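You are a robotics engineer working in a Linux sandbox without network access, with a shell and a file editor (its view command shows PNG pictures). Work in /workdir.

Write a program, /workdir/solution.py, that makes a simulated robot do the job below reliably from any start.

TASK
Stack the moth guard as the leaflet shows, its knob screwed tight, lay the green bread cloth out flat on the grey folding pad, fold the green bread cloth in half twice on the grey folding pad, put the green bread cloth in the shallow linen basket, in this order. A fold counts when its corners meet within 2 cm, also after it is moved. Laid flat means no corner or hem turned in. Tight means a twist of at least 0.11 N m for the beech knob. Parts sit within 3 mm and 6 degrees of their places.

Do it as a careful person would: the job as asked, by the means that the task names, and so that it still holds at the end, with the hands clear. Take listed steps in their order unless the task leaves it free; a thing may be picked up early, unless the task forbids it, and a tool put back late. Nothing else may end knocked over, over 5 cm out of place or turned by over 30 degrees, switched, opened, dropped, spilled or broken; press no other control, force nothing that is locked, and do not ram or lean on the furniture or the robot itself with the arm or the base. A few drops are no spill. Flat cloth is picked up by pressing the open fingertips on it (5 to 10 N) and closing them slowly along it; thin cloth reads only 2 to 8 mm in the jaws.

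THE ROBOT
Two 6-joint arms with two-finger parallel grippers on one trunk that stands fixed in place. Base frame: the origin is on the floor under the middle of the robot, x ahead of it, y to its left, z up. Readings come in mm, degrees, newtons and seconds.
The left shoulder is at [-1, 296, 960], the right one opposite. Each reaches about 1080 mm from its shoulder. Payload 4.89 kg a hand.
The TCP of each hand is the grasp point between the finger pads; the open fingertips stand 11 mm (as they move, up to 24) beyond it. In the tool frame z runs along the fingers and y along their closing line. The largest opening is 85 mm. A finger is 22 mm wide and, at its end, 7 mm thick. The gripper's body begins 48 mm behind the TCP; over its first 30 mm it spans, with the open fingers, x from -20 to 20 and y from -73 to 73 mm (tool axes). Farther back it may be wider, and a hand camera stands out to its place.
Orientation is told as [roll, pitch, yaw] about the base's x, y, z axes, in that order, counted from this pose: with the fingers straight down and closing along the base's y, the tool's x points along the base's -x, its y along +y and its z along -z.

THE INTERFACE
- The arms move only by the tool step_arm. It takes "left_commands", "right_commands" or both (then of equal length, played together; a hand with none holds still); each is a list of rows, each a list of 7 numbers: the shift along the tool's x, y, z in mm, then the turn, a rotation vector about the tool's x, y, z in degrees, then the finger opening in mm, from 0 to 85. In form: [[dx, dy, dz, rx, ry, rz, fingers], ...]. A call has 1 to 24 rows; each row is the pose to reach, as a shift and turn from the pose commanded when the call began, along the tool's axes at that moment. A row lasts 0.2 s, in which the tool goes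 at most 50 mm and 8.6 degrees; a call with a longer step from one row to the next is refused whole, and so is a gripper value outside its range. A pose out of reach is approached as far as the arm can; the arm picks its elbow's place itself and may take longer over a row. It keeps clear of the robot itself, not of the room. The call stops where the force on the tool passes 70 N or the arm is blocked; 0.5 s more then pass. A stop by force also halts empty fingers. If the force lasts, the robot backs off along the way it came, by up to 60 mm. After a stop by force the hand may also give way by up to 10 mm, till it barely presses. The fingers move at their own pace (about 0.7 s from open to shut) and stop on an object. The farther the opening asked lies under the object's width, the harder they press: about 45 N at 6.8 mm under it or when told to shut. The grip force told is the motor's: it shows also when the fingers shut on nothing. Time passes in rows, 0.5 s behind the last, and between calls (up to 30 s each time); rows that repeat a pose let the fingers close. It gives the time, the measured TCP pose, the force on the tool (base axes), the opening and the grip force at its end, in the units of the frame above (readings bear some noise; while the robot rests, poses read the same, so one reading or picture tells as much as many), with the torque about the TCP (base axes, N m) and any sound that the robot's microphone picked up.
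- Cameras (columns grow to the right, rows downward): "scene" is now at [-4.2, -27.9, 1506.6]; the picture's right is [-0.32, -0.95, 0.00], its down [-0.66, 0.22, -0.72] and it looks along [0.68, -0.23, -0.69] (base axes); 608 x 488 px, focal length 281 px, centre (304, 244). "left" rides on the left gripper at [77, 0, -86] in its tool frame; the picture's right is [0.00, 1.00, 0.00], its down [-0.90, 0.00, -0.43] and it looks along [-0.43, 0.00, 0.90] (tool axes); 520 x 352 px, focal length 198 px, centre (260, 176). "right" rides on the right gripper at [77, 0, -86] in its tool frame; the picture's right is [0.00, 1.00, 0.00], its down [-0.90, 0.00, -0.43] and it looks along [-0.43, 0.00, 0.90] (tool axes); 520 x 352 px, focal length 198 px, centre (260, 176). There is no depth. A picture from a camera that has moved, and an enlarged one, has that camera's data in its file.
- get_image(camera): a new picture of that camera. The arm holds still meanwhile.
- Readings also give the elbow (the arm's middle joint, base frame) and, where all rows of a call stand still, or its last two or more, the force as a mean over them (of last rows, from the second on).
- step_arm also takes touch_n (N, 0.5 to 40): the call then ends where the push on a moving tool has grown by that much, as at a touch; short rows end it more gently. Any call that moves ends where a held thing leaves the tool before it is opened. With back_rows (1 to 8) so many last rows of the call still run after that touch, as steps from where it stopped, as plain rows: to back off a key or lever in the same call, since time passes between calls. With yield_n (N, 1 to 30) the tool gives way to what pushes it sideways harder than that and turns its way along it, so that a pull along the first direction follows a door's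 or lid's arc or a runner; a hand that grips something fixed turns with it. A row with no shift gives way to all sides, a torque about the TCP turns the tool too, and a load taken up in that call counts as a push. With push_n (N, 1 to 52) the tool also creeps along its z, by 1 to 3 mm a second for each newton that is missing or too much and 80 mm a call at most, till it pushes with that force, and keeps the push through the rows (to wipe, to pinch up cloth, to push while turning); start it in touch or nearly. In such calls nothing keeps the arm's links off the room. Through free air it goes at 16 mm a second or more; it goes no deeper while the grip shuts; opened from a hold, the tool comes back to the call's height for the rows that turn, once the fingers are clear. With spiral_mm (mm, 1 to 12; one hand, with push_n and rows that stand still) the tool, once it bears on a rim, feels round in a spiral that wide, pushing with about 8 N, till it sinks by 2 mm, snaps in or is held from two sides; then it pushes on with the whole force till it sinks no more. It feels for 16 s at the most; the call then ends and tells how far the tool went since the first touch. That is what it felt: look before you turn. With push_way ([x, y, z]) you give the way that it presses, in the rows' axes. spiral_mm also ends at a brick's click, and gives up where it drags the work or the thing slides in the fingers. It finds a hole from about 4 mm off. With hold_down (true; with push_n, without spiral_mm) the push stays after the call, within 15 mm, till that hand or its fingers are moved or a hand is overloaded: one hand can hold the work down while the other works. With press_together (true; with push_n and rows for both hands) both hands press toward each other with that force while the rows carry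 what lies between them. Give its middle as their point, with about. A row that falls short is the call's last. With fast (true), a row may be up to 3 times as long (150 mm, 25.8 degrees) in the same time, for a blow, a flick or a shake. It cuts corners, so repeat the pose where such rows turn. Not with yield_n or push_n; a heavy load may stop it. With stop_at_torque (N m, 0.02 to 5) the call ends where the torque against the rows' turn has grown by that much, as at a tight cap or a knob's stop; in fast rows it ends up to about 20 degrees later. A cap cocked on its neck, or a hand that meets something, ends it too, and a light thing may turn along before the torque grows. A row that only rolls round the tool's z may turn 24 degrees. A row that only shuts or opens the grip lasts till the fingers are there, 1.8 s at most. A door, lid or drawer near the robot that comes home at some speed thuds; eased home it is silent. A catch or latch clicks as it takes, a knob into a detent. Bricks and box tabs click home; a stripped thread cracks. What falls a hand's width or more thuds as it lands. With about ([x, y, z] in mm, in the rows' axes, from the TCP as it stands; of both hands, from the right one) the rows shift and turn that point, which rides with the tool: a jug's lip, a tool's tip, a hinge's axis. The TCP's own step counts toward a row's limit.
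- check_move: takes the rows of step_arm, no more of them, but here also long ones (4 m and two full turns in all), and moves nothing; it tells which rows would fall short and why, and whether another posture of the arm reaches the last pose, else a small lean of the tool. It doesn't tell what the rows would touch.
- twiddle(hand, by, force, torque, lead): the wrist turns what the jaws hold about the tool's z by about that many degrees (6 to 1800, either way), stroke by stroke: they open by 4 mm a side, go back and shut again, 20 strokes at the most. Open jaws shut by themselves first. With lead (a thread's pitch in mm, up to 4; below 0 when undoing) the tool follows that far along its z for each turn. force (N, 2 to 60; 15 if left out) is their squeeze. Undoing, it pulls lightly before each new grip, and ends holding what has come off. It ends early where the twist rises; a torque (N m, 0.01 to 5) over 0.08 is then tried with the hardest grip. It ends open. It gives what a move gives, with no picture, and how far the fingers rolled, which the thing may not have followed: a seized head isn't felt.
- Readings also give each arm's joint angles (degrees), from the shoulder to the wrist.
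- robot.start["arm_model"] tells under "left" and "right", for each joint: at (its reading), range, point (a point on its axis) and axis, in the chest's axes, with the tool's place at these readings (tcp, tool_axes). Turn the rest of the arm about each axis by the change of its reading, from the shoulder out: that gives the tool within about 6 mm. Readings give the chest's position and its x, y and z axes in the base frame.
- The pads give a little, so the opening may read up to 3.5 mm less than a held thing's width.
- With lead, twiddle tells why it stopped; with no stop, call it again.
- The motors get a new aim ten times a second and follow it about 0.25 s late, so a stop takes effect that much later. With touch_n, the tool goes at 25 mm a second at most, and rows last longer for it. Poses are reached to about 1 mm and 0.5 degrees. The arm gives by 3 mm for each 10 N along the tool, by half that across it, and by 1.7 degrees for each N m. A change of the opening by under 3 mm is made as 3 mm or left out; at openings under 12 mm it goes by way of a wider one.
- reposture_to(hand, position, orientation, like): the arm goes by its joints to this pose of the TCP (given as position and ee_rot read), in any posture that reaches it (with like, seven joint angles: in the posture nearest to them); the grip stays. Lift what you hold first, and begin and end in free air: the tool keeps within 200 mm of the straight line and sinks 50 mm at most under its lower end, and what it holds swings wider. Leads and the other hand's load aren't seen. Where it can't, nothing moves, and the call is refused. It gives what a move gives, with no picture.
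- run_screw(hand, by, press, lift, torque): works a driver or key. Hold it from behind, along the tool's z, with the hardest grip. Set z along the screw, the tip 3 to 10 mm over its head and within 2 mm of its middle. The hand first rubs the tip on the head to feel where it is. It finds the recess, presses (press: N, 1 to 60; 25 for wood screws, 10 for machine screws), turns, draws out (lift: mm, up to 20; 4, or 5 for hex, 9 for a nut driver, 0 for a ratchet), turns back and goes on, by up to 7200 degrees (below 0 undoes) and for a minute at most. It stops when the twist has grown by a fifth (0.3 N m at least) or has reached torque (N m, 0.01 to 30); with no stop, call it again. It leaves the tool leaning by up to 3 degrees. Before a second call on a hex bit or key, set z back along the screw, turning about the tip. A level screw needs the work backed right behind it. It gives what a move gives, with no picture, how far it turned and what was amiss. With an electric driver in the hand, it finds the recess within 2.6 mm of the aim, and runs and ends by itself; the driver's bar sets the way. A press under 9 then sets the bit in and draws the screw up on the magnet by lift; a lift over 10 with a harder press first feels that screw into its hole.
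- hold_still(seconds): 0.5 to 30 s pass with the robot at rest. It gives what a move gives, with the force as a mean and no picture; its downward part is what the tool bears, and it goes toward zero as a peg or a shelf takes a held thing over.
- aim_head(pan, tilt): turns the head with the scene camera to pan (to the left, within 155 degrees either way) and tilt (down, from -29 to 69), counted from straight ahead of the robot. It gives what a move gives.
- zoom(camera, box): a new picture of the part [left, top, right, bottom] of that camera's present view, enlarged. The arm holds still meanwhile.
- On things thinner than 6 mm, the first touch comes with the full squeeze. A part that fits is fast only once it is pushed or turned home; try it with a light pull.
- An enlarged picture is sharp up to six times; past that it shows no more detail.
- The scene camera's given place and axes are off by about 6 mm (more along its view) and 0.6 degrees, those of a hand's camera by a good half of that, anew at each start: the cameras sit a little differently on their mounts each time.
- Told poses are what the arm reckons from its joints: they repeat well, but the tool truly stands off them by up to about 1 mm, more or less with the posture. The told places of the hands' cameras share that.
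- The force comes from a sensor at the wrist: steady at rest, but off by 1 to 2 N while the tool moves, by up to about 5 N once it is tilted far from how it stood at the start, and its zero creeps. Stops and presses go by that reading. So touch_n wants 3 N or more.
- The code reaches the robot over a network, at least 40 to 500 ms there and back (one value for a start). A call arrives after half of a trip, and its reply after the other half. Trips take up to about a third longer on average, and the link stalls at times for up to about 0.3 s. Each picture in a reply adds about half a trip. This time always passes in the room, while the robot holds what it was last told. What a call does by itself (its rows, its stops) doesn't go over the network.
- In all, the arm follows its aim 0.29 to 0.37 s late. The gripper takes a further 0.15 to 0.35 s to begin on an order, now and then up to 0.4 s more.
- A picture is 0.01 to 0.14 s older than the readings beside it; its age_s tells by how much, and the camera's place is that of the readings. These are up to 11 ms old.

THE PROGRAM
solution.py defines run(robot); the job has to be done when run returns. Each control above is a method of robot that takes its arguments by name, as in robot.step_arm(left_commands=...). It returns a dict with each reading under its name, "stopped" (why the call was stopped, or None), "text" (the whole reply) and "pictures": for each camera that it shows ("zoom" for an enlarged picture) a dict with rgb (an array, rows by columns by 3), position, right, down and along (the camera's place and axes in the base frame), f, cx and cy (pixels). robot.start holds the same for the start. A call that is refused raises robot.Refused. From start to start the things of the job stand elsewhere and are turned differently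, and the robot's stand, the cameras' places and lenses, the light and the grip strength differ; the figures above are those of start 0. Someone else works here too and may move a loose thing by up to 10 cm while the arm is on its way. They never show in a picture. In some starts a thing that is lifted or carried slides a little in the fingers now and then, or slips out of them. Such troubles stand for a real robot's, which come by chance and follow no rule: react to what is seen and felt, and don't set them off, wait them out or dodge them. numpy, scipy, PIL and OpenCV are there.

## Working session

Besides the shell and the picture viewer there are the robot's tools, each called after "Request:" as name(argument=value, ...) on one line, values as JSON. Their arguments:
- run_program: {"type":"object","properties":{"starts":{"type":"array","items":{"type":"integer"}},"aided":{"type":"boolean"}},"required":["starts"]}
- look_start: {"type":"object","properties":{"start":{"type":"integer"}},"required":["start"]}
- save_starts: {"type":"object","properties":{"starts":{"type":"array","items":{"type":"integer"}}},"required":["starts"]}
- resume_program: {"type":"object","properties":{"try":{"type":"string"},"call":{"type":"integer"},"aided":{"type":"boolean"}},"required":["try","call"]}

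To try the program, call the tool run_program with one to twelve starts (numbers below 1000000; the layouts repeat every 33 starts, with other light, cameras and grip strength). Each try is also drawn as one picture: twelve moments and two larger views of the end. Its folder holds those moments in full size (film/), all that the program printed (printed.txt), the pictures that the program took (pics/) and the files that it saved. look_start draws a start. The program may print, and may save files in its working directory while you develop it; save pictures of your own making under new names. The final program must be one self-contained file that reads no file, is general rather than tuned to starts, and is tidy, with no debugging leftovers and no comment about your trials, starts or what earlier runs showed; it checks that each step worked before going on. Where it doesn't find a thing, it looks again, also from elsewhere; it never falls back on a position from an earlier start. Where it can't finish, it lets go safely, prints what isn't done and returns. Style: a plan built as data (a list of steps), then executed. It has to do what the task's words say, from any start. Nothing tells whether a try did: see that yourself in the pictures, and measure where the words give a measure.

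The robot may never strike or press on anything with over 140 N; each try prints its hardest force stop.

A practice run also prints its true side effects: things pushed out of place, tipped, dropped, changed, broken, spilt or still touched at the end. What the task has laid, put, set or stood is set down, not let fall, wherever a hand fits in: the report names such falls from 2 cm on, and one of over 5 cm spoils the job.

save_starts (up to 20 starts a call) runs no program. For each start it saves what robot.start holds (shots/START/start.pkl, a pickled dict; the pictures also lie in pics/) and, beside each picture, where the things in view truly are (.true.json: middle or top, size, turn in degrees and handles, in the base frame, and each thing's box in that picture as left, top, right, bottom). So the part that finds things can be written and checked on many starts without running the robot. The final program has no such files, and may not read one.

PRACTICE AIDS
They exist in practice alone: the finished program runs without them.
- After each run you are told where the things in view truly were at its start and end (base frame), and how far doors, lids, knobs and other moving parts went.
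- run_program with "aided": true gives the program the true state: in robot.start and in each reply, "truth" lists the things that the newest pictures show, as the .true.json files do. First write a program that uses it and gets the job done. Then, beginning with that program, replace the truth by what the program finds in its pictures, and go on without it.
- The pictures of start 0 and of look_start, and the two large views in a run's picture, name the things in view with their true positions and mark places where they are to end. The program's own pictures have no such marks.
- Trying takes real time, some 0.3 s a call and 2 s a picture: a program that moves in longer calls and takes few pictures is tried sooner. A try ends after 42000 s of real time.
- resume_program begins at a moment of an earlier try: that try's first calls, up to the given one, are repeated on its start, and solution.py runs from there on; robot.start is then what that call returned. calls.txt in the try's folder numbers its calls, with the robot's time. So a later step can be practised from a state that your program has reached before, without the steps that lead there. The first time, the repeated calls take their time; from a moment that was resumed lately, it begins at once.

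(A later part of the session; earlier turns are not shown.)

View /workdir/view/a.png

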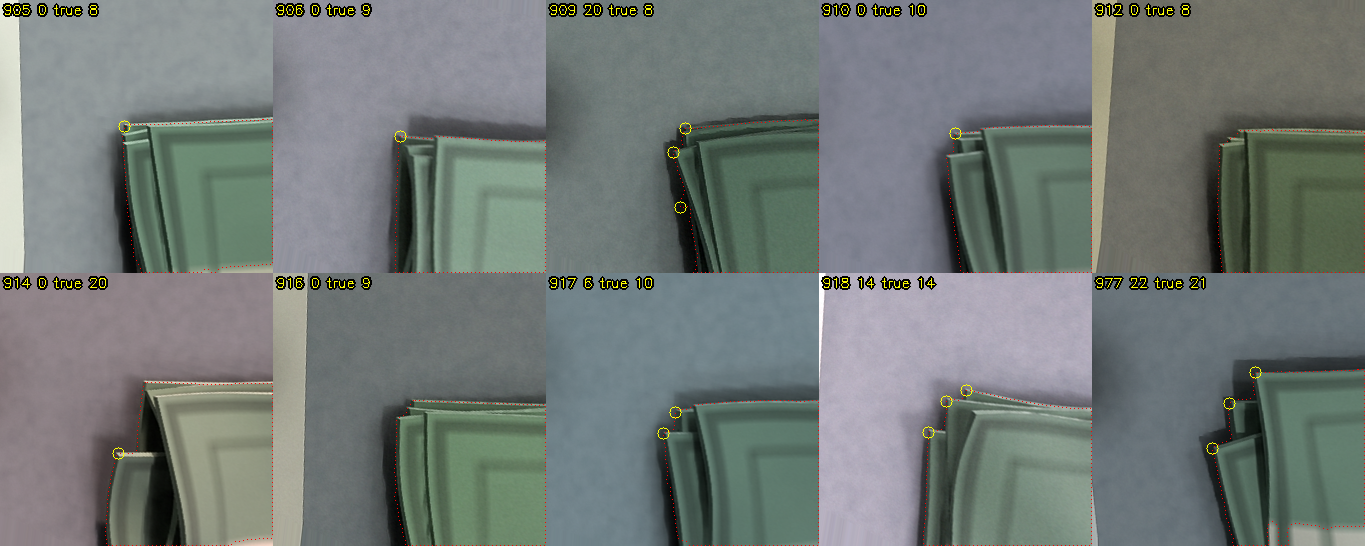

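```bash
cd /workdir && cat tools/final.sh && tools/final.sh && python3 -c "import solution" && wc solution.py
```

```text
#!/bin/bash
cd /workdir; tools/mk.sh src/a_base.py src/c_see.py src/d_outline.py src/b_room.py src/e_guard.py src/f_cloth.py src/g_fold.py src/h_plan.py; date
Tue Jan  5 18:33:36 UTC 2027
  2025  13372 108303 solution.py
```

```bash
cd /workdir && cat src/g_fold.py src/h_plan.py
```

```text
class Folder(Spreader):
    """Folds the cloth and puts it away. Its near end is slid over the table's edge, so that the jaws get all layers."""

    TOLERANCE = {2: 17, 4: 14}
    BITE = 30.0

    def __init__(self, room):
        super().__init__(room)
        self.sizes = {}
        self.attempts = 0

    def dangle(self, hand, frame, place, least):
        """The least leaning row in which a hand holds the cloth at a place in a frame."""
        rows = [self.lip(hand, frame.at(*place), 0, frame.yaw, lean) for lean in range(least, 69, 4)]
        return max(rows, key=lambda row: min(6, self.body.reach[hand].margin(*row[:2])))

    def withdraw(self):
        """Opens both hands and draws their lower fingers out from under the hem."""
        ways, back = {}, -self.edge.x
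        for hand, side in SIDES.items():
            p, axes = self.body.aim[hand]
            p = p + 13 * side * axes[:, 1]
            ways[hand] = [(p + shift, None, 30) for shift in (0, 0, 0, 40 * back + 6 * UP, 65 * back + 50 * UP)]
        self.body.travel(ways, pace=14)

    def double(self, quad, length, y, layers, lead):
        """Hangs the cloth by its near end, draws its lower half onto the pad and lays the upper half back on that.
        The hands end ahead of the lower hem by a lead (x, y), since the held hem falls back when it is let go.
        A lead to the side needs a slanted crease, which turns the upper half."""
        body, edge, slant = self.body, self.edge, -math.degrees(1.45 * lead[1] / length)
        width = self.offer(*quad.corners[:2], y)
        half = width / 2 - self.INSET

        def move(frame, way, wider=0.0, **options):
            body.travel({h: [self.dangle(h, frame, (x, side * (half + wider), z), self.lean[h]) for x, z in way]
                         for h, side in SIDES.items()}, **options)
            self.check_hold(*HANDS)
        self.clamp({h: y + side * half for h, side in SIDES.items()}, HANDS if layers == 1 else ["right"])
        track = Frame(edge.at(0, y), edge.yaw)
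        move(track, [(10, 50)])
        move(track, [(10, 50)], 9, touch_n=3, pace=0.6)
        half = max(half, self.span() / 2 - 1)
        move(track, [(46, length - 40), (36, length + 10), (-39, length + 10), (-39, length - 100)], pace=30)
        hem = 275 - 0.655 * length
        move(track, [(56, length - 105), (190, 0.62 * length), (275, 0.48 * length)], pace=22)
        move(Frame(track.at(hem, lead[1]), edge.yaw + slant),
             [(245 - hem, 0.38 * length), (110, 0.3 * length), (72, 0.2 * length)], pace=22)
        left, right = (track.at(hem + 10, side * width / 2, layers) for side in SIDES.values())
        for way in ([(11, 58)], [(3, 34), (0, 9 + 2 * layers), (-3, 9 + 2 * layers)]):
            left, right = self.sight_end(HANDS, left, right)
            end = Frame(at_height((left + right) / 2, self.room.z), bearing(left - right) - 90)
            move(Frame(end.at(*lead), end.yaw + slant), way, pace=14)
        self.withdraw()
        self.room.park("left")

    def misfit(self, quad, layers):
        """About how far the corners of the folded cloth are apart, from its excess size and the steps in its outline."""
        width, depth = self.sizes[layers]
        if layers == 2 and quad.sides[0] < quad.sides[1]:
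            width, depth = depth, width
        excess = np.abs(quad.sides - [width, depth, width, depth])
        halved = np.array([width, depth]) < 0.75 * self.side
        notch = 1.65 * quad.blunt[quad.hemmed] * (layers == 4)
        return max(norm(excess.reshape(2, 2).max(0) * (1 + halved)), quad.blunt.max(), quad.ragged, notch)

    def inspect(self, layers, outline=None, allowance=0):
        quad = Quad(outline or self.overview(), self.edge.yaw)
        if self.misfit(quad, layers) > self.TOLERANCE[layers] + allowance:
            raise Undone("the corners of the cloth do not meet")
        return quad

    def fold_once(self):
        outline = self.overview()
        if self.bluntness(outline) > self.BLUNT + 1.5:
            raise Undone("the cloth does not lie flat")
        quad = Quad(outline, self.edge.yaw)
        length = quad.sides[1::2].mean()
        self.sizes[2] = quad.sides[2] + 2, length / 2 - 1
        self.double(quad, length - 3, -15, 1, (self.OVERHANG + 11, -8))
        self.inspect(2)

    def fold_again(self):
        """Turns the strip end-on, which may bend it until it is hung up, and doubles it.
        The inner corners are hard to see, so the first attempts are judged the most strictly."""
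        edge, quad = self.edge, self.inspect(2)
        width, length = sorted(quad.sides.reshape(2, 2).mean(0))
        self.sizes[4] = width + 2, length / 2 - 2
        if quad.sides[0] > quad.sides[1]:
            self.swivel(quad.middle, edge.yaw + 95 - quad.yaw, *(edge.at(length / 2 + x, 40) for x in (-8, 6)))
            quad = self.inspect(2, allowance=18)
        self.double(quad, length - 3, 72, 2, (self.OVERHANG + 10, 1))
        self.attempts += 1
        self.inspect(4, allowance=min(4, self.attempts - 1))

    def lay_in(self, length):
        """Sets the hanging tip of the cloth into a far corner of the basket and lays the rest down toward the near one."""
        body, basket = self.body, self.room.basket
        floor, far = Frame(at_height(basket.centre, self.room.z + 5), basket.yaw - 45), 1.1 * basket.half
        curve = [(0, 1.22, 10), (0, 1, 10), (0.17, 0.85, 14), (0.36, 0.72, 18), (0.52, 0.52, 34), (0.66, 0.28, 42)]
        way = [((far - x * length, 0, z * length), lean) for x, z, lean in curve]
        body.travel({"right": [self.dangle("right", floor, *stop) for stop in way]}, pace=16)
        way = [((-0.56 * basket.half, 0, z), lean) for z, lean in ((45, 38), (15, 31))]
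        body.travel({"right": [self.dangle("right", floor, *stop) for stop in way]}, pace=8)
        self.check_hold("right")
        p, axes = body.aim["right"]
        body.travel({"right": [(p - back * axes[:, 2], None, 18) for back in (0, 0, 0, 70)]}, pace=12)

    def stow(self):
        """Carries the folded cloth by its four corners, so that they stay together, and lays it into the basket."""
        room, body, edge = self.room, self.body, self.edge
        room.find_basket()
        quad = self.inspect(4, allowance=6)
        if edge.local(quad.middle)[1] < -room.pad.half:
            raise Undone("the cloth has left the pad")
        outward = quad.corners[quad.hemmed] - quad.middle
        self.swivel(quad.middle, 1.03 * wrap(edge.yaw + 180 - bearing(outward)),
                    *(edge.at(norm(outward) + x, 0) for x in (20, -self.BITE)))
        self.clamp({"right": 0}, (), self.BITE)
        length = 2 * norm(outward) - self.BITE
        way = [(edge, (10, 0, 60), 38), (edge, (85, 0, length - 20), 10), (edge, (105, 0, length + 70), 10),
               (room.basket, (-30, 0, length + 30), 10)]
        body.travel({"right": [self.dangle("right", *stop) for stop in way]}, pace=24)
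        self.check_hold("right")
        room.see_basket(body.look("right"))
        self.lay_in(length)
        picture = room.view("right", at_height(room.basket.centre, room.z), 400, 190)
        room.see_basket(picture)
        quad = self.inspect(4, Outline(picture, at_height(room.basket.centre, room.z + 9)), allowance=10)
        if np.abs(room.basket.local(quad.corners)).max() > room.basket.half:
            raise Undone("the cloth lies over the basket's rim")
        room.park(*HANDS)


# ---------------------------------------------------------------- the plan

LEAFLET = [RING, CAPSULE, RING, CAPSULE, RING, CAPSULE, RING]
PATIENCE = 90 * 60
Step = namedtuple("Step", "goal action let_go tries")


def make_plan(room):
    guard, cloth = Guard(room, LEAFLET), Folder(room)
    rest = partial(room.park, *HANDS)
    stacking = [Step(f"stack part {number}, a {kind.name}", partial(guard.stack, kind), guard.let_go, 6)
                for number, kind in enumerate(LEAFLET, 1)]
    return [
        Step("measure the hand cameras", room.calibrate, rest, 2),
        Step("find the pad and the basket", room.survey, rest, 3),
        *stacking[:2],
        Step("stand the knob clear of the growing stack", guard.stand_knob, guard.let_go, 6),
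        *stacking[2:],
        Step("screw the knob tight", guard.screw_knob, guard.let_go, 6),
        Step("find the table's edge", cloth.feel_edge, cloth.let_go, 3),
        Step("lay the cloth out flat", cloth.flatten, cloth.let_go, 20),
        Step("fold the cloth in half", cloth.fold_once, cloth.let_go, 10),
        Step("fold the cloth in half again", cloth.fold_again, cloth.let_go, 7),
        Step("put the cloth in the basket", cloth.stow, cloth.let_go, 5),
    ]


def execute(plan, body):
    """Does the steps in order, going back when an earlier result is lost; gives the steps that are not done."""
    misses, index = [0] * len(plan), 0
    while index < len(plan):
        step = plan[index]
        try:
            step.action()
            index += 1
        except Miss as miss:
            print(f"Could not {step.goal}: {miss}.")
            for _ in range(3):
                with suppress(Miss):
                    step.let_go()
                    break
            misses[index] += 1
            spent = misses[index] >= step.tries or body.state["time_s"] > PATIENCE
            index -= isinstance(miss, Undone)
            if spent:
                break
    return plan[index:]


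def run(robot):
    body = Body(robot)
    left = execute(make_plan(Room(body)), body)
    print("Not done: " + "; ".join(step.goal for step in left) if left else "The job is done.")
```

```bash
cd /workdir && cp solution.py keep_063.py && grep -n "def let_go" -A32 src/f_cloth.py && grep -n "def draw_back" -A28 src/f_cloth.py
```

```text
191:    def let_go(self):
192-        """Puts the cloth down on the pad if a hand may hold it, and takes both hands away.
193-        An arm that the other one blocks gets a second turn."""
194-        room, body, pad = self.room, self.body, self.room.pad
195-        shut = [h for h in HANDS if body.opening[h] == 0 and body.width(h) < 20]
196-        empty = [h for h in HANDS if h not in shut]
197-        for hand in empty:
198-            if pad.local(self.tip(hand))[0] < 25 - pad.half and self.tip(hand)[2] < room.z + 50:
199-                body.go(hand, body.aim[hand][0] - 35 * pad.x + 25 * SIDES[hand] * pad.y + 8 * UP)
200-        for hand in 2 * empty:
201-            with suppress(Miss):
202-                room.park(hand)
203-        if any(self.tip(h)[2] > room.z + 25 or pad.local(self.tip(h))[0] < -200 for h in shut):
204-            span = np.clip(self.span(), 160, 220) * (len(shut) - 1)
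205-            body.travel({h: [(body.aim[h][0] + 150 * (self.tip(h)[2] < room.z + 150) * UP, None, None)] for h in shut})
206-            stops = [self.abreast(pad.at(x, 20, z), span, pad.yaw) for x, z in ((-150, 500), (-70, 450), (-50, 300), (-70, 40))]
207-            self.carry(*({h: stop[h] for h in shut} for stop in stops), pace=30)
208-        if shut:
209-            self.release(*shut)
210-            room.park(*HANDS)
211-
212-
213-class Spreader(Cloth):
214-    """Lays the cloth out flat: it finds corners by letting it hang, and lays it down from two of them."""
215-
216-    BLUNT = 8.5
217-
218-    def grab_heap(self, outline):
219-        """The right hand takes the cloth wherever it is thickest."""
220-        room, body = self.room, self.body
221-        depth = ndimage.distance_transform_edt(outline.mask & (self.edge.local(outline.plan.xy)[..., 0] > 0))
222-        inner = outline.plan.xy[depth > 0.8 * depth.max()]
223-        grips = [self.stance("right", at_height(random.choice(inner), room.z + 5), random.uniform(-30, 60), 60)
395:    def draw_back(self, outline):
396-        """Draws the part that hangs over the table's edge up onto the pad. The left hand lets go once the right
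397-        one has the cloth under its fingers."""
398-        body, edge, quad = self.body, self.edge, Quad(outline, self.edge.yaw)
399-        places = edge.local(outline.plan.xy)
400-        inner = places[ndimage.distance_transform_edt(outline.mask & (places[..., 0] > 0)) > 42]
401-        if not len(inner):
402-            raise Miss("too little of the cloth lies on the table")
403-        askew = wrap(bearing(quad.corners[3] - quad.corners[2]) - 90 - edge.yaw)
404-        hem, length = quad.corners[2:].mean(0), quad.sides[2]
405-        if abs(askew) > 35 or abs(length / self.side - 1) > 0.07:
406-            askew, hem, length = 0, edge.at(inner[:, 0].max() + 42, (inner[:, 1].min() + inner[:, 1].max()) / 2), self.side
407-        goal = edge.at(np.clip(edge.local(hem)[0] + 14, length + 20, length + 30), -10)
408-        beside_left = np.minimum(edge.local(hem), [math.inf, edge.local(self.tip("left"))[1] - 135])
409-        place = edge.at(*inner[np.argmin(np.linalg.norm(inner - beside_left, axis=1))])
410-        self.hover({"right": (place, edge.yaw + askew)}, 70, at_height(goal - hem, 0))
411-        self.press("right")
412-        if body.opening["left"] == 0:
413-            touching = body.aim["right"][0]
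414-            body.go("right", touching - 4 * UP)
415-            self.release("left")
416-            self.room.park("left")
417-            with suppress(Slip):
418-                body.go("right", touching)
419-        self.glide(["right"], hem, (goal, -askew))
420-
421-    def smooth(self, tip, outward):
422-        """Wipes a corner that stands up outward and presses it down."""
423-        self.hover({"right": (tip - 44 * outward, wrap(bearing(outward), 180))}, 0, 38 * outward)
```

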